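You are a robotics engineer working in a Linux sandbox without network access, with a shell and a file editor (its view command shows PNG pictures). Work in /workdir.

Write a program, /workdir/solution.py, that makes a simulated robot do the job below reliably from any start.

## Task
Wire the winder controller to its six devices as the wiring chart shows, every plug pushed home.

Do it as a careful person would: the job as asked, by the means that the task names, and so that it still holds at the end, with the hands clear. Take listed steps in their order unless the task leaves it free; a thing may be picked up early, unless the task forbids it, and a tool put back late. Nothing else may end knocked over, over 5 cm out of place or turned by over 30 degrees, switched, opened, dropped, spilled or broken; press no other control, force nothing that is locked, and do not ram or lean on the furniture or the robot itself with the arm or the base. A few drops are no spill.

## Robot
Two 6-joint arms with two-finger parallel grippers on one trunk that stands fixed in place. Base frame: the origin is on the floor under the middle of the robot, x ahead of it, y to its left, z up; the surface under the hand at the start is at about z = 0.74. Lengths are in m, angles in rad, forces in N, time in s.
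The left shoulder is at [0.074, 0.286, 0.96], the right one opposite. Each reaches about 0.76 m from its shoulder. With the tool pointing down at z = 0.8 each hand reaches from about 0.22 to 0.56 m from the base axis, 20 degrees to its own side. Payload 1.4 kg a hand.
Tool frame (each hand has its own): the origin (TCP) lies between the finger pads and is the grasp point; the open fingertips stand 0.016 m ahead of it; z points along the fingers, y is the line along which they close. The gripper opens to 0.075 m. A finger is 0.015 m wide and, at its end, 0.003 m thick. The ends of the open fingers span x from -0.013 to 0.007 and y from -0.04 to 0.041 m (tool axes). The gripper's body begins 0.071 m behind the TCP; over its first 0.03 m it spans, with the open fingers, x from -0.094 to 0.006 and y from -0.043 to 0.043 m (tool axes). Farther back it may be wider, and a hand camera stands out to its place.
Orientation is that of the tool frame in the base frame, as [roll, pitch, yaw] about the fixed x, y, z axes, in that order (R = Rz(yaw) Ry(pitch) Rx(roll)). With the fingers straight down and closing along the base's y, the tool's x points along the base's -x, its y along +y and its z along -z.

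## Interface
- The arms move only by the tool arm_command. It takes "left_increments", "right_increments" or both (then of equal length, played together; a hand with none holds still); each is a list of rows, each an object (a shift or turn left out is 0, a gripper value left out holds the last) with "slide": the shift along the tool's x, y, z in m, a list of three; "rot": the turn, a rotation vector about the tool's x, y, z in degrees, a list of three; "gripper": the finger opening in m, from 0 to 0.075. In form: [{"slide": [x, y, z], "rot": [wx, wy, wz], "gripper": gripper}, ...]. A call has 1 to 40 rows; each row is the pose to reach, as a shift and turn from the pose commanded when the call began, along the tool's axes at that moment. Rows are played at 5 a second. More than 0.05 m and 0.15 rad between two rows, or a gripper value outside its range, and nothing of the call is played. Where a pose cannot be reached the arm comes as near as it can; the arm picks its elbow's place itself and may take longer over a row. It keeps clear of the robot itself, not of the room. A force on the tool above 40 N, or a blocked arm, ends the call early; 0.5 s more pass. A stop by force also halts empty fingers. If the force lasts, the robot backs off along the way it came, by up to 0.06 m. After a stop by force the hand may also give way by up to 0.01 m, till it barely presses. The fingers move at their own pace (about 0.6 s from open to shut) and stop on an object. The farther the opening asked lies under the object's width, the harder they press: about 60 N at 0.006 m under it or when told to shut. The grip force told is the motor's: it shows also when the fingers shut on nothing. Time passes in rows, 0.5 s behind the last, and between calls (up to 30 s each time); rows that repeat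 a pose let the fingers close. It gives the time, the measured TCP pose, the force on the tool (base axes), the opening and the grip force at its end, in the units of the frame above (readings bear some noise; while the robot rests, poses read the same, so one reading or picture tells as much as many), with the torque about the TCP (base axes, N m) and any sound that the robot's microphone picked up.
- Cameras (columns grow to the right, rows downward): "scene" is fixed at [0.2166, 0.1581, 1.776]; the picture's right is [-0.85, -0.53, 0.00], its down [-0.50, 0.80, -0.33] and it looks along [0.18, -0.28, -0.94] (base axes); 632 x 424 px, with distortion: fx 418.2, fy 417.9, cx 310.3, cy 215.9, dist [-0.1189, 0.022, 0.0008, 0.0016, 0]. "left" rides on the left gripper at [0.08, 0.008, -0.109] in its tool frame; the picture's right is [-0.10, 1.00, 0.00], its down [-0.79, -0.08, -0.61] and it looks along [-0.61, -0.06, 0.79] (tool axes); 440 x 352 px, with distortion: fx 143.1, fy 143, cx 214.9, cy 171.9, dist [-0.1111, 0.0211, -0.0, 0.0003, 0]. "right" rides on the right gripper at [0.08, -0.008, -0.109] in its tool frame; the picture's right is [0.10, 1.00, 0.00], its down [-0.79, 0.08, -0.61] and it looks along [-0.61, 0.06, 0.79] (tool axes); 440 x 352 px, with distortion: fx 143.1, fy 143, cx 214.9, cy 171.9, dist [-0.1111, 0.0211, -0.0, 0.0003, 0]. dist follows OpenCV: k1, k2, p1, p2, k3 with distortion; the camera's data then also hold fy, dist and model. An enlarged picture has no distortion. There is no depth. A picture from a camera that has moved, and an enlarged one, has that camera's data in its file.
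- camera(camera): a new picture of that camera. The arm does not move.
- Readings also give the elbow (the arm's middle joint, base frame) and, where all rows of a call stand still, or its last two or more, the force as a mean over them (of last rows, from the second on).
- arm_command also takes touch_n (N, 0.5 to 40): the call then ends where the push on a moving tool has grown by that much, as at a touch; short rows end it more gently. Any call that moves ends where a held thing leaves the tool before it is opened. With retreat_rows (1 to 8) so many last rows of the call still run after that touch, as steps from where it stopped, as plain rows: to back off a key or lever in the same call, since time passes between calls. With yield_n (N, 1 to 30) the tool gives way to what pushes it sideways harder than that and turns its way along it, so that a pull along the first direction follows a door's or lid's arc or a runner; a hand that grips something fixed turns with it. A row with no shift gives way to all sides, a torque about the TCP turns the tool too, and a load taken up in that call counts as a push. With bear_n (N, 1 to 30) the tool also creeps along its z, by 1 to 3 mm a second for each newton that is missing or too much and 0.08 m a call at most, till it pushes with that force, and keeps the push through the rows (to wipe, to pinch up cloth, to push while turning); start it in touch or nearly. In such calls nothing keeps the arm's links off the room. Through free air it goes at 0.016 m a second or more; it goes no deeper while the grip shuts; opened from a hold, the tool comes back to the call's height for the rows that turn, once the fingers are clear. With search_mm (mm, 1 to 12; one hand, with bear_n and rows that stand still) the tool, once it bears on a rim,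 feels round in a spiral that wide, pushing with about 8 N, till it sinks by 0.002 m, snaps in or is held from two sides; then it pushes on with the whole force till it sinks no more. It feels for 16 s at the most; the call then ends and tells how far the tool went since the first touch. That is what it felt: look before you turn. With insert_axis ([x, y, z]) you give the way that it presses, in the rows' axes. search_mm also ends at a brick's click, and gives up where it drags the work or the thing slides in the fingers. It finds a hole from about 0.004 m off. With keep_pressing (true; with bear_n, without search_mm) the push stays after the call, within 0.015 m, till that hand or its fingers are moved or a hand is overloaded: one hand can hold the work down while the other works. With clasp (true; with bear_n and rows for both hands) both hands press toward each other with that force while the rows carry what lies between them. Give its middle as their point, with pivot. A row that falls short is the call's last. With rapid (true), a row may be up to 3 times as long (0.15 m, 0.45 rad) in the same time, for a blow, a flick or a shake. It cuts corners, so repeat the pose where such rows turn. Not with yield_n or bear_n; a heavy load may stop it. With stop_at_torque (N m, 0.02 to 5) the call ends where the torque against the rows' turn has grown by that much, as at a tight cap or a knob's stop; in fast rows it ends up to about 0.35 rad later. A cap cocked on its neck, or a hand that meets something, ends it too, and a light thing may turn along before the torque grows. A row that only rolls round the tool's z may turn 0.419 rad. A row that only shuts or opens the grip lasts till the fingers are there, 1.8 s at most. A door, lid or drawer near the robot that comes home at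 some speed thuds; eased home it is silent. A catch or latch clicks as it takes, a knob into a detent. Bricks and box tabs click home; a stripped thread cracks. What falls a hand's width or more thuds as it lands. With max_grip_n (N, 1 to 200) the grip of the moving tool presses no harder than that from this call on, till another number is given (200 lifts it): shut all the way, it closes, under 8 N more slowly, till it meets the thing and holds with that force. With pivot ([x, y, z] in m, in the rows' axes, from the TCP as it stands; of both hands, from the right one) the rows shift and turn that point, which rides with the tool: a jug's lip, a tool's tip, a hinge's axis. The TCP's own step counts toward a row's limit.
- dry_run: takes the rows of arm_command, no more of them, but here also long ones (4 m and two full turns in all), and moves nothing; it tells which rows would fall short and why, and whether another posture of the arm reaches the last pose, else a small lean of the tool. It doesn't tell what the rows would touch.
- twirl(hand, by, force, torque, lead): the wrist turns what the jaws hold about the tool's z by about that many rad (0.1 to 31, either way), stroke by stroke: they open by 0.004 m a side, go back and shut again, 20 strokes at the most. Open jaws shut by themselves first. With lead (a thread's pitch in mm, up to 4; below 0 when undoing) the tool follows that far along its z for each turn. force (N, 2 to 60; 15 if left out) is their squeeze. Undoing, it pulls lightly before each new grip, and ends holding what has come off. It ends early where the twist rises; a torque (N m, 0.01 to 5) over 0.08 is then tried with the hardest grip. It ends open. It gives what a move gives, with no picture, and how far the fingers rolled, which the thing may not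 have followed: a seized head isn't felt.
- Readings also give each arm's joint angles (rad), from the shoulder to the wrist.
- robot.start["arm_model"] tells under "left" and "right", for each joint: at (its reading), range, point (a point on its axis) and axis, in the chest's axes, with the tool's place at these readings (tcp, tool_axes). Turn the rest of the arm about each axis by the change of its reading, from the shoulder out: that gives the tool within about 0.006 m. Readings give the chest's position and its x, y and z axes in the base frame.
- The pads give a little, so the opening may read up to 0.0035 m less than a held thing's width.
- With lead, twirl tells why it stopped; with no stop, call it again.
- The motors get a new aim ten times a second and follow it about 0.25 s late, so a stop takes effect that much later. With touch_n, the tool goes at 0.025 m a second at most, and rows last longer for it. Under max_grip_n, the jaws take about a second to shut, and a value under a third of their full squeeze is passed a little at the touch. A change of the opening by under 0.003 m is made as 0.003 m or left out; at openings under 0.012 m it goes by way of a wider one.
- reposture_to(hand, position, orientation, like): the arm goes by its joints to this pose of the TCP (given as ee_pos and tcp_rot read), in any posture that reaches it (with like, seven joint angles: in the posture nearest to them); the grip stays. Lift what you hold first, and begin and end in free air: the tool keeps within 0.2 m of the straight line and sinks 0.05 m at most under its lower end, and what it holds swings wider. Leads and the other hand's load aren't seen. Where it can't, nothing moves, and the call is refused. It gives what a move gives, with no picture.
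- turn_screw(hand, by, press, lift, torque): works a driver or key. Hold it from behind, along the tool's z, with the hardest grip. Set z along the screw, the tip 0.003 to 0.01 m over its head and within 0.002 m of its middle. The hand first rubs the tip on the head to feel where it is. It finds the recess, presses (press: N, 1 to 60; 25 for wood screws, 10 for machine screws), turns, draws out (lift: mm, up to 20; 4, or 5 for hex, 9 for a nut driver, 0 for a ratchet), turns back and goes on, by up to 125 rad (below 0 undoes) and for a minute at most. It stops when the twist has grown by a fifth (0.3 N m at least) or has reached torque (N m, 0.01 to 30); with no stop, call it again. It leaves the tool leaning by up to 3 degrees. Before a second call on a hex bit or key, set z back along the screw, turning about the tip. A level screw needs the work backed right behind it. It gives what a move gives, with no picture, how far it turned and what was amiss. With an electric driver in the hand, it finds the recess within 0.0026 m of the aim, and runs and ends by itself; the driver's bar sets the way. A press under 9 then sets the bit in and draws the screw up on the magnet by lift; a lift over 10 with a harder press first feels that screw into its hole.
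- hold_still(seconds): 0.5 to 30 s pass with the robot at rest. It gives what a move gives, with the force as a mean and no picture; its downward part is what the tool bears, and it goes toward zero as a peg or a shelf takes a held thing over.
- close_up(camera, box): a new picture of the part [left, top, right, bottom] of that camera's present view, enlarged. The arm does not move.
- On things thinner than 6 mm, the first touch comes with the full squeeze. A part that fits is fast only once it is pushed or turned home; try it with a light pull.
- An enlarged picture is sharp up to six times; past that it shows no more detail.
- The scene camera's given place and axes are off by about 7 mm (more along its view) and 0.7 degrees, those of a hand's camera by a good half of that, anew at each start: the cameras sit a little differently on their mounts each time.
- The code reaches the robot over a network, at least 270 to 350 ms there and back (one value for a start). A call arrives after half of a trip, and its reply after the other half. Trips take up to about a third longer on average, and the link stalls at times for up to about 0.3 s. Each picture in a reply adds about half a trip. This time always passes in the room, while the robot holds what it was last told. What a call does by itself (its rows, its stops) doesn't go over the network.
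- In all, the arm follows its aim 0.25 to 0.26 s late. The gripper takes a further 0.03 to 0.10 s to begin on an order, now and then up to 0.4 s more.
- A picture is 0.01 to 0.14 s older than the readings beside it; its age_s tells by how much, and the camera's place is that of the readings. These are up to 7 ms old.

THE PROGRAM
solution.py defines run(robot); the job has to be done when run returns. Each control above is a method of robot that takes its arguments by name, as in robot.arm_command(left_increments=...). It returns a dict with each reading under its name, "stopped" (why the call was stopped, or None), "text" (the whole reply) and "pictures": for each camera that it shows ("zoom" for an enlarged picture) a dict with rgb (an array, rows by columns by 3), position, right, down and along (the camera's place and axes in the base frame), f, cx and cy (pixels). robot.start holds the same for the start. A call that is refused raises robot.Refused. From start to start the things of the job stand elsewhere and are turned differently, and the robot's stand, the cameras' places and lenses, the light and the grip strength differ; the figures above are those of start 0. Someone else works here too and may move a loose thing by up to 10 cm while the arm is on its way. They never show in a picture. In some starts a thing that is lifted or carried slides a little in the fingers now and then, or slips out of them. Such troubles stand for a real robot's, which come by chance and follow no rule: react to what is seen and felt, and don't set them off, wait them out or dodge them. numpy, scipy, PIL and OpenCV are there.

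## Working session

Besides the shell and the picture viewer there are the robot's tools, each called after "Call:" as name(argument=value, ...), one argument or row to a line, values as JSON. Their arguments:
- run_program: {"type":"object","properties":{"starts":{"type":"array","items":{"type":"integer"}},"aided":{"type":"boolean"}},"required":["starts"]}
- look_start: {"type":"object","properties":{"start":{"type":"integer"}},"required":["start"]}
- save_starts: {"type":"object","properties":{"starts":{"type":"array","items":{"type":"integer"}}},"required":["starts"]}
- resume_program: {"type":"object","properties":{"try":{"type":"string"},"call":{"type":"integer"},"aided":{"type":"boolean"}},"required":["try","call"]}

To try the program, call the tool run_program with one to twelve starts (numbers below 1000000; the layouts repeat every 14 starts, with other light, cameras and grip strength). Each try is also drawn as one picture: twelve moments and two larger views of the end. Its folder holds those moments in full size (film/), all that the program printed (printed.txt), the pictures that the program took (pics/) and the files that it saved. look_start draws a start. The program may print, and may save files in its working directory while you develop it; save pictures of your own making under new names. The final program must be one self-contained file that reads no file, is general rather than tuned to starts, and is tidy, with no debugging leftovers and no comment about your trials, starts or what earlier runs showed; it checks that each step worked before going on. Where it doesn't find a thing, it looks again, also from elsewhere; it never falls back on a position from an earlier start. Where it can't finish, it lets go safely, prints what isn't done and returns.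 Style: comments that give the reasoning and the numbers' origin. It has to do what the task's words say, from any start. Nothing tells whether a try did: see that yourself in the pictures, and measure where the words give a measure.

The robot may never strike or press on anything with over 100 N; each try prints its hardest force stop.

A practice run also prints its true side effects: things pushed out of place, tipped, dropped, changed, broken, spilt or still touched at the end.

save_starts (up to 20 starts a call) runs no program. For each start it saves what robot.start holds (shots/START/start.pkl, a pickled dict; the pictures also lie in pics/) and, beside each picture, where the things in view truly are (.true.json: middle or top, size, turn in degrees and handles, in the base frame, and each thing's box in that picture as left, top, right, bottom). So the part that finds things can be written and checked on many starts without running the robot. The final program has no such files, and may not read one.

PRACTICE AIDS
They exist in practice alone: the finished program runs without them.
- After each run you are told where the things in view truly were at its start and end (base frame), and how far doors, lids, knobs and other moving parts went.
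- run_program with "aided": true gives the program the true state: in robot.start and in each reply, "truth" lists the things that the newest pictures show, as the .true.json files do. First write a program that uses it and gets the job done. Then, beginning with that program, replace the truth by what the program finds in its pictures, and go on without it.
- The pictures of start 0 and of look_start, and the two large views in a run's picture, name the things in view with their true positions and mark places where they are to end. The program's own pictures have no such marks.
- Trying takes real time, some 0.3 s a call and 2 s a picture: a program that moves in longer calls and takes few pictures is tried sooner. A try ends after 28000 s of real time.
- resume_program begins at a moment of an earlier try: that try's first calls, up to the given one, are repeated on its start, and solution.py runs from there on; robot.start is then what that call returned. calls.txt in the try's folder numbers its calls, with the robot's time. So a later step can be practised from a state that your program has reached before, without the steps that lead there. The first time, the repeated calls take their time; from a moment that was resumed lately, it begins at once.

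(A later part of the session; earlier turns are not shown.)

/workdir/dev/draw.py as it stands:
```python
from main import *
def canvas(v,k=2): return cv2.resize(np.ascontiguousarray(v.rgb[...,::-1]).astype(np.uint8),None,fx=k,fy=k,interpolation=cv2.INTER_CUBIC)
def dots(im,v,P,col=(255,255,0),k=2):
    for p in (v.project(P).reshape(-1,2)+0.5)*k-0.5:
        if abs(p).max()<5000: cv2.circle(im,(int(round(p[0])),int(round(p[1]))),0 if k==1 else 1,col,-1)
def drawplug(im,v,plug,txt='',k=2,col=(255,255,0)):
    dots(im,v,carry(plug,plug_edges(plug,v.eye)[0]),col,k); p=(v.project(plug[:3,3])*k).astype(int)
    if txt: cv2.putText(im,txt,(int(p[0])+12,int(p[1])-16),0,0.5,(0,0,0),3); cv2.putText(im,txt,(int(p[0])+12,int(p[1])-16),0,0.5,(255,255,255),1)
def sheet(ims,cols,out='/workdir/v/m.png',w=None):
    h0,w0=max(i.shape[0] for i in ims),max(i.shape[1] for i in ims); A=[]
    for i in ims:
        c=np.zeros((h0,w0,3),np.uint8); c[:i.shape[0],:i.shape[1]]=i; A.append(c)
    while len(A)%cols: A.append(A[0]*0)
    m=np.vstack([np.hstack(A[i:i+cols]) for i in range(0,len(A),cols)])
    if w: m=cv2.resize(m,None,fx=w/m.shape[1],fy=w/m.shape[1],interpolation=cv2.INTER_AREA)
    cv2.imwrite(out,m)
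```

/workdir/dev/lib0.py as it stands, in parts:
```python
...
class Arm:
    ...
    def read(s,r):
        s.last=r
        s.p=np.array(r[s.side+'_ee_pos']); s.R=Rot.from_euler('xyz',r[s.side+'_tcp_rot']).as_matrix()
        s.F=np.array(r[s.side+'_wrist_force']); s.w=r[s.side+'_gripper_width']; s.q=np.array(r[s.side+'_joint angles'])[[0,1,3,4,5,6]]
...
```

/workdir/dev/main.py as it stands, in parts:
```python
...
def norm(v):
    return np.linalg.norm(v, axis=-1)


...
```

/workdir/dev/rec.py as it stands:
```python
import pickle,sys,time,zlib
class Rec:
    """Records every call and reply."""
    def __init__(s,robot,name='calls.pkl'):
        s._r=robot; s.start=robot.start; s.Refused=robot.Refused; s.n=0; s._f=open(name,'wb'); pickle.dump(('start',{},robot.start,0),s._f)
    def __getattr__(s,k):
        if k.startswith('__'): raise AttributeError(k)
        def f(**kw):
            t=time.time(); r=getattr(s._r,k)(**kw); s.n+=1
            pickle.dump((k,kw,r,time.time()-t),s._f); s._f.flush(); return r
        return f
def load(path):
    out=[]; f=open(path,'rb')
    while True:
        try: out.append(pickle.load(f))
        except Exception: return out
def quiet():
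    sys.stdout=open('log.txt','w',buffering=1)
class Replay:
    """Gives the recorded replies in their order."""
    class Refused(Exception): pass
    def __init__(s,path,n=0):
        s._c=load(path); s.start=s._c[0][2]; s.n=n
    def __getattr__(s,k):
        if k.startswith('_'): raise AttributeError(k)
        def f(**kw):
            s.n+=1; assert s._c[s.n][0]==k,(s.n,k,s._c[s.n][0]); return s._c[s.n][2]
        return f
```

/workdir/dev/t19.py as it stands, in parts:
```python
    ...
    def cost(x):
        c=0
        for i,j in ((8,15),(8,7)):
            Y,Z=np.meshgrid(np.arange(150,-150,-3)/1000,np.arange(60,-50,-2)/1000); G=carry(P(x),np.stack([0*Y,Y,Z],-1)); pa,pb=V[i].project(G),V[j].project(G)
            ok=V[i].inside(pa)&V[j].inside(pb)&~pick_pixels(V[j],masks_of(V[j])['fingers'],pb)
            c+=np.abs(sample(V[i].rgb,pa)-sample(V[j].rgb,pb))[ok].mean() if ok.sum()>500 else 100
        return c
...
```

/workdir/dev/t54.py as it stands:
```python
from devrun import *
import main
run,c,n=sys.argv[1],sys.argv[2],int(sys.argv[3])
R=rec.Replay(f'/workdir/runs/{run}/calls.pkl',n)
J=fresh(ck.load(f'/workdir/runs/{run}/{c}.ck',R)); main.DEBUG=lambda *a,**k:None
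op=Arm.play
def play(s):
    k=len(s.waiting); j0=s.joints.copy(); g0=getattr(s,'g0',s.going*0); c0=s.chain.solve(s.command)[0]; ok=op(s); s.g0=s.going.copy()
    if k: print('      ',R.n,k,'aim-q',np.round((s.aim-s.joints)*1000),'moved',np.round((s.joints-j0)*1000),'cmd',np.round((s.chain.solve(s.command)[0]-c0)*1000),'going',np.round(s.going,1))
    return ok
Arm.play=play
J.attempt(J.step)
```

View /workdir/v/m.png

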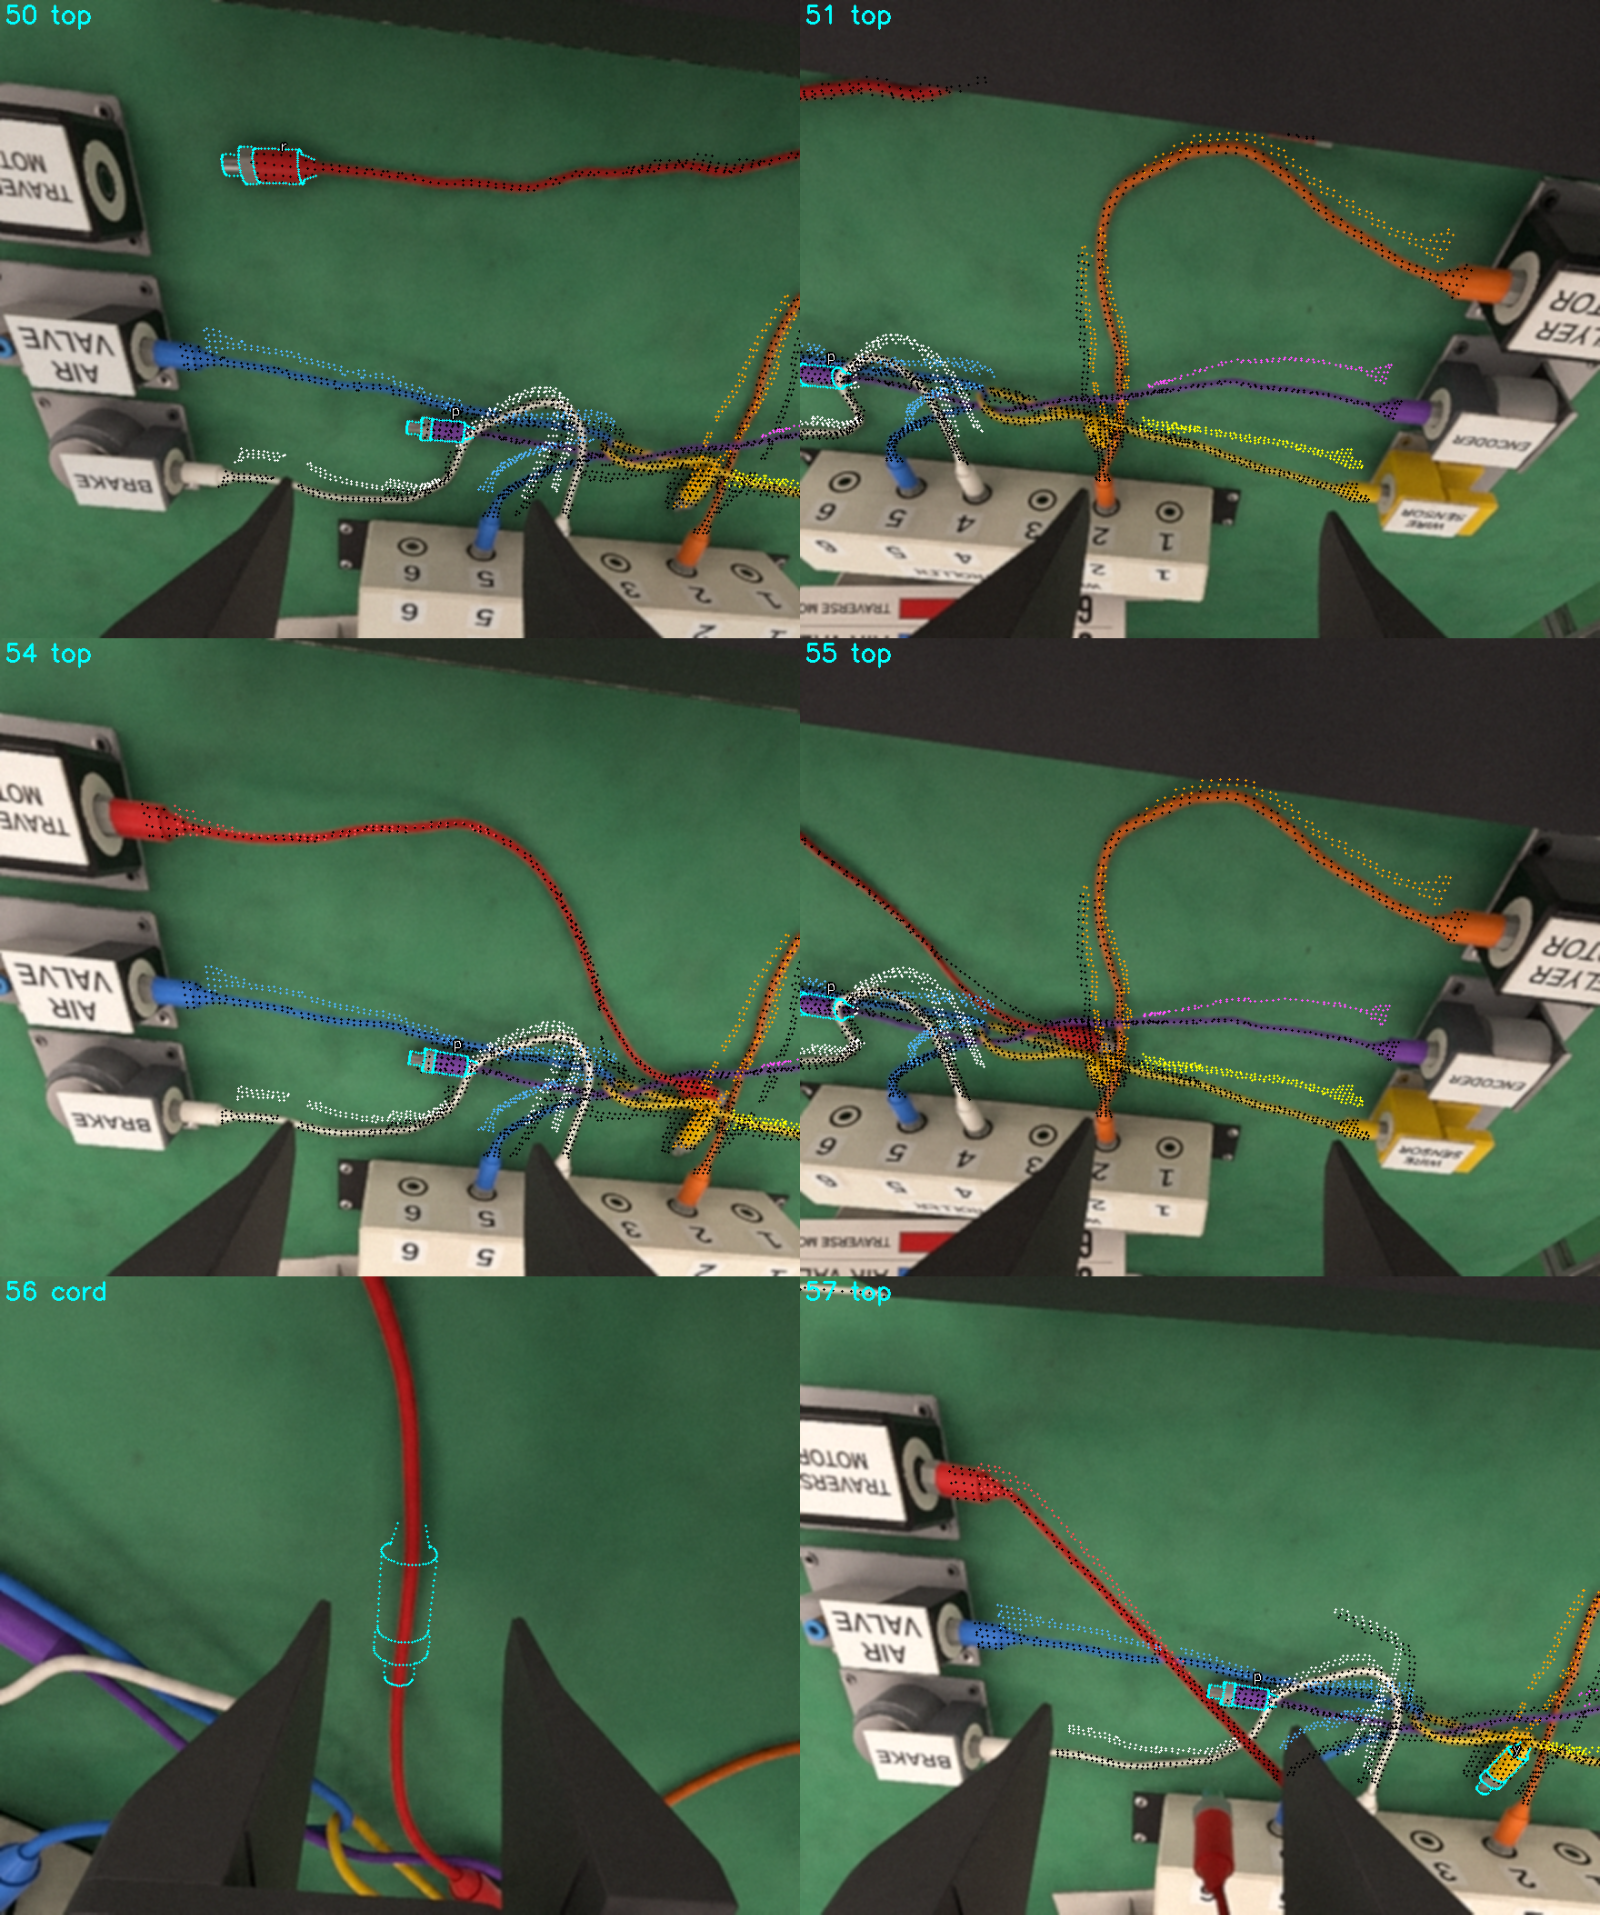

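```bash
cd /workdir; grep -n "" runs/030_start101/log.txt | sed -n '/Connection purple right cost 1.0/,/did not go home/p;/Connection white right cost 3.7/,/does not reach/p' | cut -c1-200; python dev/showv.py runs/030_start101/views.pkl 3 16,17,18,35,36,37,38,39,55
```

```text
68:Connection purple right cost 1.0 [35.  0.  0.] False ('controller', 2) [ 0.397 -0.189] -67 spot None t 192.7
69:  plug [ 395.9 -187.2  749.9] moved [-1.1  1.4  2.1]
70:  down [ 0.4 -1.2  0.9] short -1.4 width 15.0 
71:  in hand [-2.4  0.3 -0. ] [ 0.  -0.1  0.2] 0.81 0.015
72:  socket [0.  1.4 3.2] 0.98 depth -11.7
73:  before: tip [-3.7 -0.5 -1.2] rot [0.  0.5 0.1] F [-4.5 -3.3  0.5]  
74:  drive 24: tip [ 0.6 -4.8 -2.9] rot [-0.6  3.   0.3] F [-3.5 -0.2 -0.7]  
75:  pull 2: tip [-13.4   0.8 -11.6] rot [-1.1  2.6  1.1] F [ 4.5  4.9 -3. ]  
76:  in hand [ 0.3 -0.1  0.1] [-0.  -0.6 -0.2] 0.83 0.015
77:  socket [ 0.   0.  -0.4] 0.99 depth -5.5
78:  before: tip [-4.  -1.3 -2.8] rot [-0.2  0.  -0. ] F [-3.8 -3.   0.4]  
79:  drive 24: tip [ 1.  -5.7 -1.9] rot [-0.4  2.9  0.2] F [-10.3  -6.7   1.9]  
80:  pull 2: tip [-13.6  -2.  -11.6] rot [-0.7  2.8  0.7] F [ 2.9  2.7 -2.6]  
81:  in hand [ 0.2  0.1 -0.1] [-0.  -0.2  0.4] 0.83 0.015
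82:  socket [ 0.  -0.2  0. ] 0.99 depth -6.8
83:  before: tip [-2.4 -1.5 -2. ] rot [-0.6  0.  -0.2] F [-3.7 -3.7 -0.2]  
84:  drive 24: tip [ 0.7 -5.8 -1.6] rot [-0.5  2.3  0.1] F [-7.4 -5.1  1.2]  
85:  pull 2: tip [-15.9  -0.7 -11.1] rot [-0.9  2.5  0.7] F [ 5.2  4.8 -2.9]  
86:  in hand [ 0. -0. -0.] [ 0.   0.1 -0.3] 0.84 0.015
87:  socket [0. 0. 0.] 0.99 depth -5.6
88:  before: tip [-3.8 -1.7 -2.2] rot [-0.3  0.2 -0.2] F [-6.  -4.2  1.1]  
89:  drive 24: tip [ 0.9 -6.4 -4.1] rot [-0.6  2.7  0.4] F [-8.3 -3.   3.7]  
90:  pull 2: tip [-13.3  -1.3 -10.2] rot [-0.9  2.6  0.9] F [ 3.2  3.9 -2.6]  
91:Trouble: the purple plug did not go home
157:Connection white right cost 3.7 [35.  0.  0.] False ('right', 0) [ 0.451 -0.222] -67 spot [0.2782 0.0286 0.7483] t 421.8
158:  plug [ 450.2 -220.5  749.8] moved [-0.4  1.   1.3]
159:  down [ 2.4 -0.8  1.4] short -5.1 width 15.0 
160:  hoist [ 0.499 -0.194  1.376] [  10.   10. -169.] [-1.6  0.9 -4. ] 0.0144 stopped in row 18 (right hand): the arm was blocked; the commanded pose is now the measured one
161:  hoist [ 0.369 -0.334  1.376] [-1. -1. -3.] [-2.1  1.4 -6.5] 0.0144 
162:  hoist [0.323 0.095 1.256] [8. 2. 4.] [-3.3 -4.1 -7.4] 0.0144 
163:Trouble: the white lead does not reach its socket
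```

View /workdir/v/m.png

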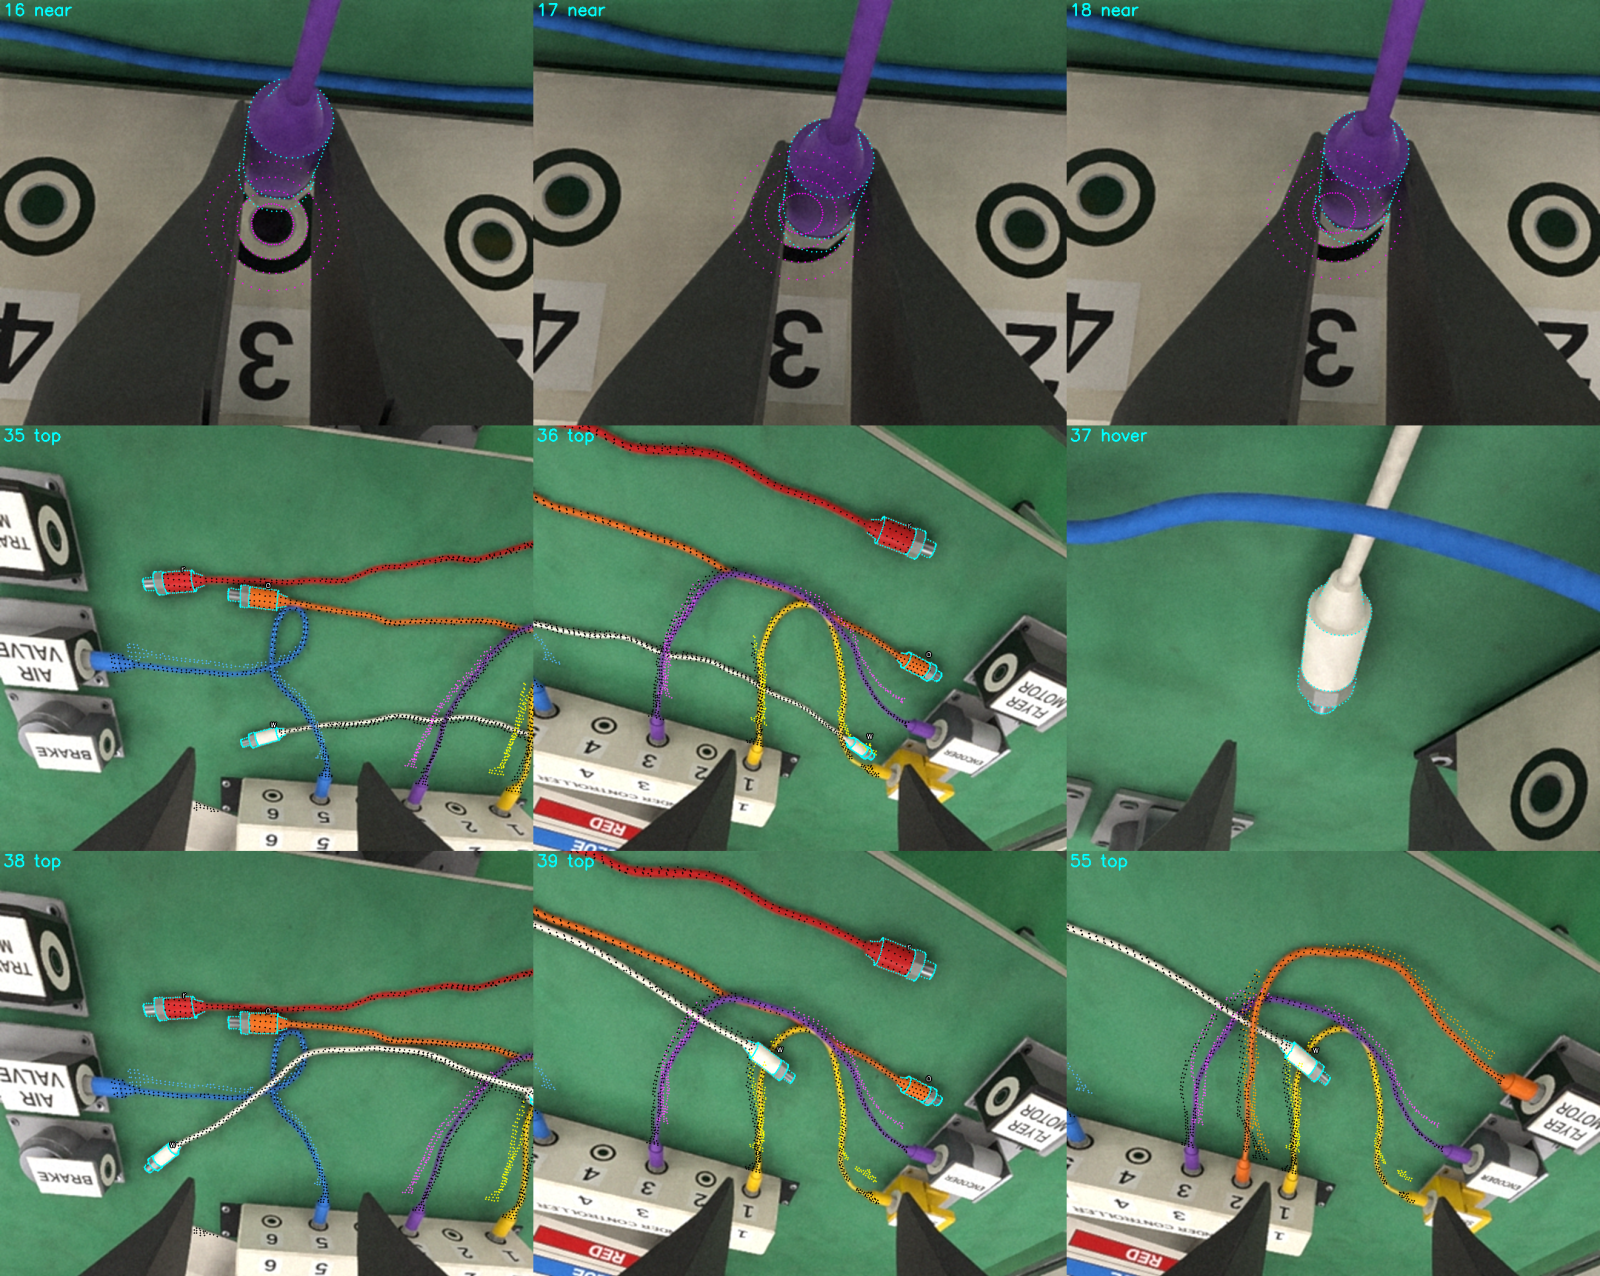

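```bash
cd /workdir/dev; grep -n "checkpoint" /workdir/runs/030_start101/log.txt | tr '\n' ' '; cat > t61.py <<'PY'
import rec,sys,numpy as np
np.set_printoptions(precision=3,suppress=True,linewidth=220)
C=rec.load(f'/workdir/runs/{sys.argv[1]}/calls.pkl')
for i in range(int(sys.argv[2]),int(sys.argv[3])):
    k,kw,r,t=C[i]
    if k=='arm_command':
        side=list(kw)[0].split('_')[0]
        print(i,side,len(kw[side+'_increments']),r['time'],np.array(r[side+'_ee_pos']),np.array(r[side+'_joint angles']),np.array(r[side+'_wrist_force']),r[side+'_gripper_width'],r.get('heard',''),(r['stopped'] or '')[:80],[r[q] for q in r if 'reach' in q])
    else: print(i,k)
PY
python t61.py 030_start101 156 176; python t54.py 030_start101 s9 $(grep "checkpoint s9 " /workdir/runs/030_start101/log.txt | awk '{print $5}') | grep -v rank | cut -c1-220;  python t54.py 030_start101 s3 $(grep "checkpoint s3 " /workdir/runs/030_start101/log.txt | awk '{print $5}') | grep -v rank | cut -c1-220
```

```text
4:checkpoint s0 after call 28 22:checkpoint s1 after call 42 41:checkpoint s2 after call 56 60:checkpoint s3 after call 72 92:checkpoint s4 after call 102 108:checkpoint s5 after call 115 126:checkpoint s6 after call 131 137:checkpoint s7 after call 141 151:checkpoint s8 after call 154 164:checkpoint s9 after call 168 179:checkpoint s10 after call 182 192:checkpoint s11 after call 194 211:checkpoint s12 after call 213 223:checkpoint s13 after call 225 236:checkpoint s14 after call 239 248:checkpoint s15 after call 251 251:checkpoint s16 after call 253 254:checkpoint s17 after call 256 257:checkpoint s18 after call 258 260:checkpoint s19 after call 261 262:checkpoint end after call 262 156 close_up
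157 right 8 421.8 [0.268 0.116 0.984] [1.136 0.648 0.    0.944 1.269 1.847 0.85 ] [-2.8 -8.9 -4.7] 0.0747   []
158 close_up
159 right 13 427.6 [ 0.454 -0.201  0.802] [0.4   0.648 0.    1.723 0.742 2.197 1.595] [-2.  -0.8  1.8] 0.0446   []
160 close_up
161 right 6 430.4 [ 0.453 -0.201  0.761] [0.407 0.757 0.    1.73  0.654 2.215 1.613] [-1.2  0.2  1.5] 0.0246   []
162 right 5 432.6 [ 0.456 -0.2    0.761] [0.407 0.756 0.    1.733 0.635 2.217 1.599] [1.9 1.2 1.5] 0.015   []
163 right 18 437.8 [ 0.518 -0.18   1.219] [0.25  0.082 0.    1.229 0.613 1.562 0.031] [-1.6  0.9 -4. ] 0.0144  stopped in row 18 (right hand): the arm was blocked; the commanded pose is now t []
164 right 40 446.9 [ 0.371 -0.333  1.388] [-0.077 -0.513  0.     1.545  0.274  1.637  0.028] [-2.1  1.4 -6.5] 0.0144   []
165 right 18 451.5 [0.336 0.102 1.278] [ 0.979  0.026  0.     1.307  0.314  1.593 -0.031] [-3.3 -4.1 -7.4] 0.0144   []
166 right 31 458.7 [ 0.511 -0.337  0.804] [0.056 0.773 0.    1.497 0.817 2.203 1.677] [ 2.9  2.1 -1. ] 0.0144   []
167 close_up
168 right 11 462.7 [ 0.453 -0.295  0.809] [0.173 0.649 0.    1.689 0.89  2.192 1.819] [ 0.4 -0.5 -1.4] 0.0285   []
169 right 15 466.7 [ 0.356 -0.21   0.994] [0.267 0.276 0.    1.449 1.381 1.593 0.281] [-0.9  0.2 -1.3] 0.075   []
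170 close_up
171 right 8 469.9 [0.273 0.117 0.984] [1.126 0.674 0.    0.899 1.295 1.843 0.85 ] [-4.5 -9.6 -5.7] 0.075   []
172 close_up
173 right 14 475.6 [ 0.309 -0.295  0.8  ] [0.201 0.176 0.    2.428 0.543 2.096 1.649] [ 3.7  2.3 -0.3] 0.045   []
174 close_up
175 right 6 478.3 [ 0.305 -0.298  0.765] [0.208 0.298 0.    2.487 0.37  2.112 1.665] [-0.1 -1.   0.5] 0.025   []
       169 15 aim-q [-0.  6.  7. -5. -2. -2.] moved [   94.  -373.  -240.   491.  -599. -1538.] cmd [   94.  -354.  -233.   481.  -607. -1553.] going [ 1.  1. -1.  1. -1. -1.]
       171 8 aim-q [ 0.  4. -7.  0. -1.  0.] moved [ 859.  398. -550.  -86.  250.  569.] cmd [ 862.  404. -558.  -83.  264.  584.] going [ 1.  1. -1.  1.  1.  1.]
Connection red right cost 4.3 [29.  0.  0.] False ('right', 2) [ 0.302 -0.313] -82 spot [0.2632 0.0288 0.7483] t 469.9
       173 14 aim-q [-7.  3. -1. -7. -4. -6.] moved [-925. -498. 1529. -752.  253.  799.] cmd [-945. -520. 1551. -774.  253.  797.] going [-1. -1.  1. -1.  1.  1.]
  plug [ 300.  -314.2  748.8] moved [-2.2 -1.1  0.6]
       175 6 aim-q [  2.   3. -12.   7.   4.  -4.] moved [   7.  122.   59. -173.   16.   16.] cmd [  21.  147.   50. -165.   24.   18.] going [ 1.  1.  1. -1.  1.  1.]
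       176 5 aim-q [ 2.  9. -2. -1. -6.  3.] moved [  0.  23.  -3. -28.  10.  -7.] cmd [  0.  29. -14. -35.   0. -18.] going [ 1.  1. -1. -1.  1. -1.]
  down [ 0.7 -1.3  1. ] short -1.1 width 14.6 
       177 18 aim-q [ 14.   6. -10. -14.  11.  -1.] moved [ -198.  -766. -1053.    54.  -518. -1641.] cmd [ -199.  -769. -1060.    57.  -520. -1645.] going [-1.  1. -1.  1. -1. -1.]
  hoist [ 0.379 -0.301  1.376] [-1. -2. -6.] [-0.4  1.9 -6.4] 0.0146 
       178 17 aim-q [ -8.  -8.   3.  -7. -14.   2.] moved [1006.  452. -129.   -3.  -12.   14.] cmd [ 997.  438. -116.   -4.  -37.   35.] going [ 1.  1. -1. -0. -1.  1.]
  hoist [0.305 0.097 1.256] [ 1.  2. -4.] [ 1.4 -1.1 -0.4] 0.0146 
       179 30 aim-q [10.  9. -7.  5.  2.  2.] moved [-1006.   115.  1230.    78.   513.  1589.] cmd [-1001.   105.  1239.    82.   548.  1570.] going [-1. -1.  1. -1.  1. -1.]
  in hand [-3.5  0.   0.1] [-0.   0.1 -0.2] 0.92 0.0144
  socket [ 0.  -1.4  0.6] 0.94 depth -10.7
       181 2 aim-q [ 1.  8. -7.  4. -4. -0.] moved [-29. -12.  13. -22.   9. -46.] cmd [-32. -10.   8. -17.   8. -48.] going [-1. -1.  1. -1.  1. -1.]
  before: tip [-3.1 -0.8  0.4] rot [ 0.3 -0.2  0.1] F [-1.6  2.2 -1.7]  
       182 28 aim-q [ -3.  -9.  11. -15. -27. -10.] moved [-56.  10. -11. -16.  22. -59.] cmd [-59.  27. -21. -18.  48. -53.] going [ 1.  1. -1.  1.  1.  1.]
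  drive 24: tip [14.  -1.   2.2] rot [-0.6 -1.4 -0.4] F [-1.4 -2.6  1.2] snap 
       73 19 aim-q [ -1.   4. -16.  16.  -5.   2.] moved [  68. -523.  107.  899.  487. 1333.] cmd [  58. -496.  101.  928.  496. 1359.] going [ 1.   0.9 -1.   1.   1.   1. ]
       75 8 aim-q [ 9.  4. -7. -5.  1.  5.] moved [-869. -396.  555.  102. -257. -574.] cmd [-871. -391.  550.   96. -272. -586.] going [-1.  1. -1.  1. -1. -1.]
Connection purple right cost 1.0 [35.  0.  0.] False ('controller', 2) [ 0.397 -0.189] -67 spot None t 192.7
       77 11 aim-q [ -9.  -1.  10. -13.   3.  -3.] moved [ 285.  291.  401. -617.  585. 1461.] cmd [ 286.  293.  409. -627.  603. 1473.] going [ 1.  1. -1.  1.  1.  1.]
  plug [ 395.9 -187.2  749.9] moved [-1.1  1.4  2.1]
       79 6 aim-q [-3. -2. -7.  5. -5. -6.] moved [  14.   82.   47. -120.   36.   12.] cmd [  16.   82.   61. -129.   35.   11.] going [ 1.  1.  1. -1.  1.  1.]
       80 5 aim-q [ -1.   0.   5. -11.  -7.  -1.] moved [-2. 17. -7. -7.  2. -5.] cmd [ -6.  19.   0. -23. -19. -18.] going [ 0.1  1.   0.6 -1.  -1.  -1. ]
  down [ 0.4 -1.2  0.9] short -1.4 width 15.0 
       81 20 aim-q [ -2.   1. -15.  14.  -4.   2.] moved [  140.    69.  -244.  -422.  -244. -1117.] cmd [  132.    70.  -280.  -381.  -240. -1114.] going [-1.  1. -1.  1. -1. -1.]
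  in hand [-2.4  0.3 -0. ] [ 0.  -0.1  0.2] 0.81 0.015
  socket [0.  1.4 3.2] 0.98 depth -11.7
       83 2 aim-q [ 5. -3.  3. -7.  7.  1.] moved [-16.  19. -63.  50. -14.  -2.] cmd [-13.  18. -58.  44. -10.  -4.] going [-1.  1. -1.  1. -1. -1.]
  before: tip [-3.7 -0.5 -1.2] rot [0.  0.5 0.1] F [-4.5 -3.3  0.5]  
       84 29 aim-q [  3.   4.   6. -60.  25.  -1.] moved [-16.  26. -63.  74. -26. -16.] cmd [-14.  26. -66. -23.  44. -16.] going [ 1.  1. -1.  1.  1. -1.]
  drive 24: tip [ 0.6 -4.8 -2.9] rot [-0.6  3.   0.3] F [-3.5 -0.2 -0.7]  
       85 9 aim-q [ -6. -16.   4. -32.  18.   2.] moved [ 26. -11.  59. -48.  15.  14.] cmd [ 23. -50.  94.  24. -57.  34.] going [-1. -1.  1. -1. -1.  1.]
  pull 2: tip [-13.4   0.8 -11.6] rot [-1.1  2.6  1.1] F [ 4.5  4.9 -3. ]  
       86 4 aim-q [ 0.  8.  8. -6.  0. -2.] moved [  2. -38.  21. -34.  21.  11.] cmd [ -1.  -4.  10. -25.  21.  -7.] going [-1.  1. -1.  1. -1. -1.]
  in hand [ 0.3 -0.1  0.1] [-0.  -0.6 -0.2] 0.83 0.015
  socket [ 0.   0.  -0.4] 0.99 depth -5.5
       88 2 aim-q [  3.  -2. -10.   9.  -2.   3.] moved [-12.  26. -14.   5. -10. -14.] cmd [-12.  25. -23.  16. -15. -13.] going [-1.  1. -1.  1. -1. -1.]
  before: tip [-4.  -1.3 -2.8] rot [-0.2  0.  -0. ] F [-3.8 -3.   0.4]  
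       89 30 aim-q [  6.  11.  -1. -56.  29.  -0.] moved [-21.  21. -69.  85. -39. -14.] cmd [-16.  26. -79.  -7.  36. -16.] going [ 1.  1. -1.  1.  1. -1.]
  drive 24: tip [ 1.  -5.7 -1.9] rot [-0.4  2.9  0.2] F [-10.3  -6.7   1.9]  
       90 9 aim-q [  1.  -8. -11. -25.  28.   1.] moved [ 21. -12.  66. -50.   9.  14.] cmd [ 22. -50.  93.  25. -58.  33.] going [-1. -1.  1. -1. -1.  1.]
  pull 2: tip [-13.6  -2.  -11.6] rot [-0.7  2.8  0.7] F [ 2.9  2.7 -2.6]  
       91 4 aim-q [ 1. 12. -3.  5.  6.  2.] moved [  9. -35.  19. -39.  25.   7.] cmd [  6.   2.  -0. -21.  27. -10.] going [-1.  1. -1.  1. -1. -1.]
  in hand [ 0.2  0.1 -0.1] [-0.  -0.2  0.4] 0.83 0.015
  socket [ 0.  -0.2  0. ] 0.99 depth -6.8
       93 2 aim-q [ 3. -7.  5. -6. -8.  1.] moved [ -9.  33. -36.  28.  12.   2.] cmd [ -9.  27. -30.  22.  12.   3.] going [-1.   1.  -1.   1.   0.2 -0.8]
  before: tip [-2.4 -1.5 -2. ] rot [-0.6  0.  -0.2] F [-3.7 -3.7 -0.2]  
       94 30 aim-q [  3.  14. -13. -39.  17.  -2.] moved [-18.  12. -42.  54. -33. -14.] cmd [-16.  21. -64. -21.  20. -18.] going [ 1.  1. -1.  1.  1. -1.]
  drive 24: tip [ 0.7 -5.8 -1.6] rot [-0.5  2.3  0.1] F [-7.4 -5.1  1.2]  
       95 9 aim-q [ -7.  -5. -15. -24.  18.  -5.] moved [ 27. -12.  59. -35.   7.  19.] cmd [ 22. -51.  95.  24. -58.  33.] going [-1. -1.  1. -1. -1.  1.]
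  pull 2: tip [-15.9  -0.7 -11.1] rot [-0.9  2.5  0.7] F [ 5.2  4.8 -2.9]  
       96 4 aim-q [ 1. 14.  0.  7. 11.  4.] moved [  0. -33.  10. -40.  10.  -2.] cmd [ -2.   6.  -6. -19.  20. -15.] going [-1.  1. -1.  1. -1. -1.]
  in hand [ 0. -0. -0.] [ 0.   0.1 -0.3] 0.84 0.015
  socket [0. 0. 0.] 0.99 depth -5.6
       98 2 aim-q [ 2. -2. -3. -3. -5. -1.] moved [ -9.  26. -15.  13.  11.  -7.] cmd [ -7.  20. -17.  11.  13. -10.] going [-1.   1.  -1.   1.   0.2 -1. ]
  before: tip [-3.8 -1.7 -2.2] rot [-0.3  0.2 -0.2] F [-6.  -4.2  1.1]  
       99 30 aim-q [  7.   7. -10. -41.  24.   8.] moved [-23.  25. -54.  59. -37. -26.] cmd [-15.  25. -72. -18.  25. -19.] going [ 1.  1. -1.  1.  1. -1.]
  drive 24: tip [ 0.9 -6.4 -4.1] rot [-0.6  2.7  0.4] F [-8.3 -3.   3.7]  
       100 9 aim-q [ -2.  -8.  -4. -29.  22.   2.] moved [ 26. -16.  50. -32.   9.  21.] cmd [ 22. -50.  93.  25. -58.  33.] going [-1. -1.  1. -1. -1.  1.]
  pull 2: tip [-13.3  -1.3 -10.2] rot [-0.9  2.6  0.9] F [ 3.2  3.9 -2.6]  
       101 2 aim-q [ 3.  4. -2.  0. -4. -2.] moved [ 27. -66.  93. -59.  40.  35.] cmd [ 40. -63.  91. -62.  54.  33.] going [ 1. -1.  1. -1.  1.  1.]
       102 10 aim-q [  0.  11.  -2.  10. -10.  -3.] moved [  19. -102.  125.  -44.   26.   17.] cmd [ 10. -96. 105. -18.  15.   8.] going [ 0.  -1.  -1.   1.   0.6  0. ]
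Trouble: the purple plug did not go home
```

```bash
cd /workdir/dev; python t54.py 030_start101 s8 154 | grep -v rank | cut -c1-220; cat > t62.py <<'PY'
import re,glob,numpy as np,math
np.set_printoptions(precision=0,suppress=True,linewidth=220)
SH={'left':np.array([0.074,0.286]),'right':np.array([0.074,-0.286])}
for f in sorted(glob.glob('/workdir/runs/0[2-9]*/log.txt')):
    L=open(f).read().split('\n')
    for i,l in enumerate(L):
        m=re.match(r'Connection (\w+) (\w+) cost.*\((\S+), (\d)\) \[(.*?)\] \S+ spot \[(.*?)\]',l)
        if not m: continue
        c,side=m[1],m[2]; spot=np.array(m[6].split(),float)[:2]
        top=None; land=None
        for l2 in L[i+1:i+60]:
            if l2.startswith('Trouble'): break
            if (h:=re.match(r'  hoist \[(.*?)\]',l2)): top=np.array(h[1].split(),float)[:2]
            if l2.startswith(('Connection','Relaying')):
                if (m2:=re.match(r'Connection '+c+r' .*\) \[(.*?)\] (\S+) spot',l2)): land=np.array(m2[1].split(),float),int(m2[2])
                else: land=l2[:60]
                break
        if land is None: continue
        out=(spot-SH[side])/np.linalg.norm(spot-SH[side]); tan=np.array([-out[1],out[0]])
        if isinstance(land,str): print(f.split('/')[-2],c,side,m[3],m[4],'spot',spot*1000,'->',land); continue
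        d=land[0]-spot
        print(f.split('/')[-2],c,side,m[3],m[4],'spot',spot*1000,'r %.2f'%np.linalg.norm(spot-SH[side]),'err',d*1000,'radial %.0f tang %.0f'%(d@out*1000,d@tan*1000),'heading',land[1],'rel out %.0f'%((land[1]-math.degrees(math.atan2(out[1],out[0]))+180)%360-180))
PY
python t62.py
```

```text
       155 21 aim-q [ 2. -8.  2. -1.  1. -5.] moved [  268.  -129.  -698.   822.  -620. -1309.] cmd [  291.  -135.  -699.   827.  -660. -1318.] going [ 1.  1. -1.  1. -1. -1.]
       157 8 aim-q [-10.  30. -52.  26.  -5.   0.] moved [ 871.  358. -510. -108.  257.  566.] cmd [ 864.  392. -564.  -78.  267.  580.] going [ 1.  1. -1.  1.  1.  1.]
Connection white right cost 3.7 [35.  0.  0.] False ('right', 0) [ 0.451 -0.222] -67 spot [0.2782 0.0286 0.7483] t 421.8
       159 13 aim-q [ -5.  10.  -4.  -9.  -5. -11.] moved [-736.    0.  779. -527.  350.  745.] cmd [-750.   11.  798. -552.  349.  737.] going [-0.6  1.   1.  -1.   1.   1. ]
  plug [ 450.2 -220.5  749.8] moved [-0.4  1.   1.3]
       161 6 aim-q [  0. -20.  11.  -8.  -2.  -6.] moved [  7. 109.   7. -88.  18.  18.] cmd [ 17.  93.  21. -96.  21.  17.] going [ 1.  1.  1. -1.  1.  1.]
       162 5 aim-q [  1.  -2.  12. -11.  -4.   8.] moved [  0.  -1.   3. -19.   2. -14.] cmd [  0. -10.   4. -21.  -5. -18.] going [ 1.  -1.   1.  -1.   0.5 -1. ]
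  down [ 2.4 -0.8  1.4] short -5.1 width 15.0 
       163 18 aim-q [  -4.  -96.  -89. -376.   38.   -8.] moved [ -157.  -674.  -504.   -22.  -655. -1568.] cmd [ -163.  -657.  -528.    -2.  -653. -1567.] going [0. 0. 0. 0. 0. 0.]
  hoist [ 0.499 -0.194  1.376] [  10.   10. -169.] [-1.6  0.9 -4. ] 0.0144 stopped in row 18 (right hand): the arm was blocked; the commanded pose is now the measured one
       164 40 aim-q [   1.   52. -117.  124.  -15.  -15.] moved [-327. -595.  316. -339.   75.   -3.] cmd [-333. -531.  191. -224.   48.  -28.] going [-1.  1. -1. -1. -1. -1.]
  hoist [ 0.369 -0.334  1.376] [-1. -1. -3.] [-2.1  1.4 -6.5] 0.0144 
       165 18 aim-q [ -3.   3. -32.  72. -14.  64.] moved [1056.  539. -238.   40.  -44.  -59.] cmd [1065.  491. -153.    5.  -43.   38.] going [ 1.  1. -1.  1. -1.  1.]
  hoist [0.323 0.095 1.256] [8. 2. 4.] [-3.3 -4.1 -7.4] 0.0144 
       166 31 aim-q [ -4. -67. 175. -38.   8. -14.] moved [-923.  747.  190.  503.  610. 1708.] cmd [-938.  650.  417.  377.  651. 1612.] going [-1. -1.  1. -1.  1. -1.]
       168 11 aim-q [ 1. 14.  0.  4.  5. -2.] moved [ 117. -124.  192.   73.  -11.  142.] cmd [ 126. -116.  177.   93.  -20.  152.] going [ 0.8 -1.  -1.   1.  -1.   0.7]
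Trouble: the white lead does not reach its socket
020_start0 red right 'right' 2 spot [304.  40.] r 0.40 err [-15. -20.] radial -25 tang 0 heading 65 rel out 10
020_start0 white right 'right' 0 spot [364.  -1.] -> Connection red right cost 0.5 [35.  0.  0.] False ('controll
020_start0 blue right 'right' 1 spot [363. -21.] -> Connection red right cost 4.5 [35.  0.  0.] False ('controll
020_start0 orange right 'left' 0 spot [ 302. -160.] r 0.26 err [17. 59.] radial 43 tang 43 heading -6 rel out -35
020_start0 purple right 'left' 1 spot [ 302. -160.] -> Connection yellow right cost 10.7 [35.  0.  0.] False ('cont
020_start0 yellow right 'controller' 0 spot [ 302. -160.] r 0.26 err [ 38. -15.] radial 26 tang -32 heading -73 rel out -102
020_start5 red right 'right' 2 spot [262.  65.] r 0.40 err [ 21. -81.] radial -61 tang -57 heading 7 rel out -55
020_start5 white right 'right' 0 spot [306.  44.] r 0.40 err [  82. -294.] radial -194 tang -236 heading -91 rel out -146
020_start5 white right 'right' 0 spot [306.  44.] -> Connection yellow left cost 5.6 [ 29.   0. -12.] False ('lef
020_start5 yellow left 'left' 2 spot [260. -95.] r 0.42 err [ 21. -64.] radial 67 tang -9 heading -118 rel out -54
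020_start5 orange left 'left' 0 spot [ 424. -138.] -> Connection red right cost -1.8 [35.  0.  0.] False ('control
020_start5 white right 'right' 0 spot [261. -15.] r 0.33 err [29. 29.] radial 41 tang -7 heading 80 rel out 25
020_start5 purple right 'left' 1 spot [ 439. -158.] r 0.39 err [5. 3.] radial 6 tang 1 heading -39 rel out -58
020_start5 blue right 'right' 1 spot [276. -16.] -> Connection red right cost 21.9 [35.  8.  0.] False ('control
020_start5 blue right 'right' 1 spot [276. -16.] -> Relaying blue right cost 0.3 [10.  0.  0.] False [ 0.4501 -0
023_start15 white right 'right' 0 spot [356. -23.] r 0.39 err [46. 55.] radial 71 tang 9 heading 96 rel out 53
023_start15 red right 'right' 2 spot [372.  -4.] r 0.41 err [43. 12.] radial 39 tang -22 heading 54 rel out 10
023_start15 yellow right 'left' 2 spot [ 279. -142.] r 0.25 err [24. -1.] radial 19 tang -15 heading -54 rel out -89
023_start15 purple right 'left' 1 spot [ 443. -205.] r 0.38 err [ 23. 125.] radial 49 tang 117 heading 25 rel out 13
023_start15 orange right 'left' 0 spot [ 307. -242.] r 0.24 err [30. 32.] radial 35 tang 26 heading -7 rel out -18
023_start15 blue right 'right' 1 spot [ 295. -102.] -> Relaying blue right cost 5.5 [0. 0. 0.] False [ 0.2791 -0.08
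023_start18 white right 'right' 0 spot [340.  -1.] r 0.39 err [17. 11.] radial 20 tang -5 heading 115 rel out 68
023_start18 red right 'right' 2 spot [341.  19.] r 0.41 err [33. 20.] radial 37 tang -12 heading 82 rel out 33
023_start18 orange right 'left' 0 spot [ 310. -161.] r 0.27 err [29. 56.] radial 52 tang 35 heading 170 rel out 142
023_start18 blue right 'right' 1 spot [341.  19.] r 0.41 err [49. -0.] radial 32 tang -37 heading 55 rel out 6
023_start18 purple right 'left' 1 spot [ 310. -161.] -> Relaying purple left cost 33.3 [10.  0.  0.] False [ 0.4733 
023_start18 yellow right 'controller' 0 spot [ 310. -161.] r 0.27 err [42. 47.] radial 59 tang 21 heading -43 rel out -71
024_start17 white right 'right' 0 spot [337.  27.] r 0.41 err [ 23. -44.] radial -19 tang -46 heading 26 rel out -24
024_start17 orange right 'left' 0 spot [ 426. -153.] r 0.38 err [26.  7.] radial 27 tang -2 heading -41 rel out -62
024_start17 yellow right 'controller' 0 spot [ 276. -232.] r 0.21 err [30. 62.] radial 45 tang 53 heading -53 rel out -68
024_start17 blue left 'controller' 4 spot [338. 167.] r 0.29 err [ 120. -339.] radial 249 tang -260 heading -61 rel out -37
024_start17 red right 'right' 2 spot [322.  67.] -> Relaying red right cost 5.8 [0. 0. 0.] False [ 0.2827 -0.027
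024_start17 purple left 'left' 1 spot [ 396. -153.] -> Relaying purple left cost 6.3 [0. 0. 0.] False [ 0.2638 -0.0
024_start24 white right 'right' 0 spot [373.  -4.] r 0.41 err [ 19. -28.] radial -5 tang -33 heading 44 rel out 1
024_start24 red right 'right' 2 spot [358.  -3.] r 0.40 err [ 34. -70.] radial -25 tang -73 heading 3 rel out -42
024_start24 orange right 'left' 0 spot [ 447. -204.] r 0.38 err [23. 20.] radial 27 tang 15 heading -29 rel out -41
024_start24 purple right 'left' 1 spot [ 447. -204.] r 0.38 err [  3. 119.] radial 29 tang 116 heading 25 rel out 13
024_start24 yellow right 'left' 2 spot [ 297. -123.] r 0.28 err [11. -3.] radial 7 tang -9 heading 180 rel out 144
028_start24 blue right 'right' 1 spot [358.  -3.] r 0.40 err [16. 22.] radial 27 tang 5 heading 85 rel out 40
029_start17 blue left 'controller' 4 spot [338. 167.] -> Relaying blue right cost 22.1 [10.  0.  0.] False [ 0.3579 -
030_start101 yellow left 'left' 2 spot [ 396. -173.] r 0.56 err [-76. 135.] radial -154 tang 15 heading 15 rel out 70
030_start101 purple right 'left' 1 spot [ 366. -192.] r 0.31 err [31.  3.] radial 31 tang -6 heading -67 rel out -85
030_start101 blue left 'controller' 4 spot [265. 209.] -> Relaying blue left cost 6.1 [0. 0. 0.] True [0.2737 0.1107] 
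030_start101 red right 'right' 2 spot [263.  29.] r 0.37 err [ 6. 48.] radial 44 tang 20 heading 64 rel out 5
030_start101 orange right 'left' 0 spot [412. -93.] r 0.39 err [11. 43.] radial 31 tang 32 heading 14 rel out -16
030_start101 white right 'right' 0 spot [292. -52.] r 0.32 err [ 30. -34.] radial -4 tang -44 heading 31 rel out -16
030_start105 blue right 'right' 1 spot [323.  21.] r 0.40 err [77. -6.] radial 44 tang -63 heading 33 rel out -18
030_start105 orange right 'left' 0 spot [ 398. -119.] r 0.36 err [ 43. -18.] radial 30 tang -35 heading -15 rel out -42
030_start105 yellow right 'left' 2 spot [ 308. -219.] -> Connection purple right cost 6.4 [35.  0.  0.] False ('left'
030_start105 purple right 'left' 1 spot [ 308. -219.] -> Connection yellow right cost 7.2 [35. 15.  0.] False ('contr
030_start105 white right 'right' 0 spot [323. -59.] -> Relaying white right cost 5.8 [0. 0. 0.] False [ 0.3273 -0.0
030_start105 red right 'right' 2 spot [323. -59.] -> Relaying red right cost 9.5 [0. 0. 0.] False [ 0.2869 -0.142
```

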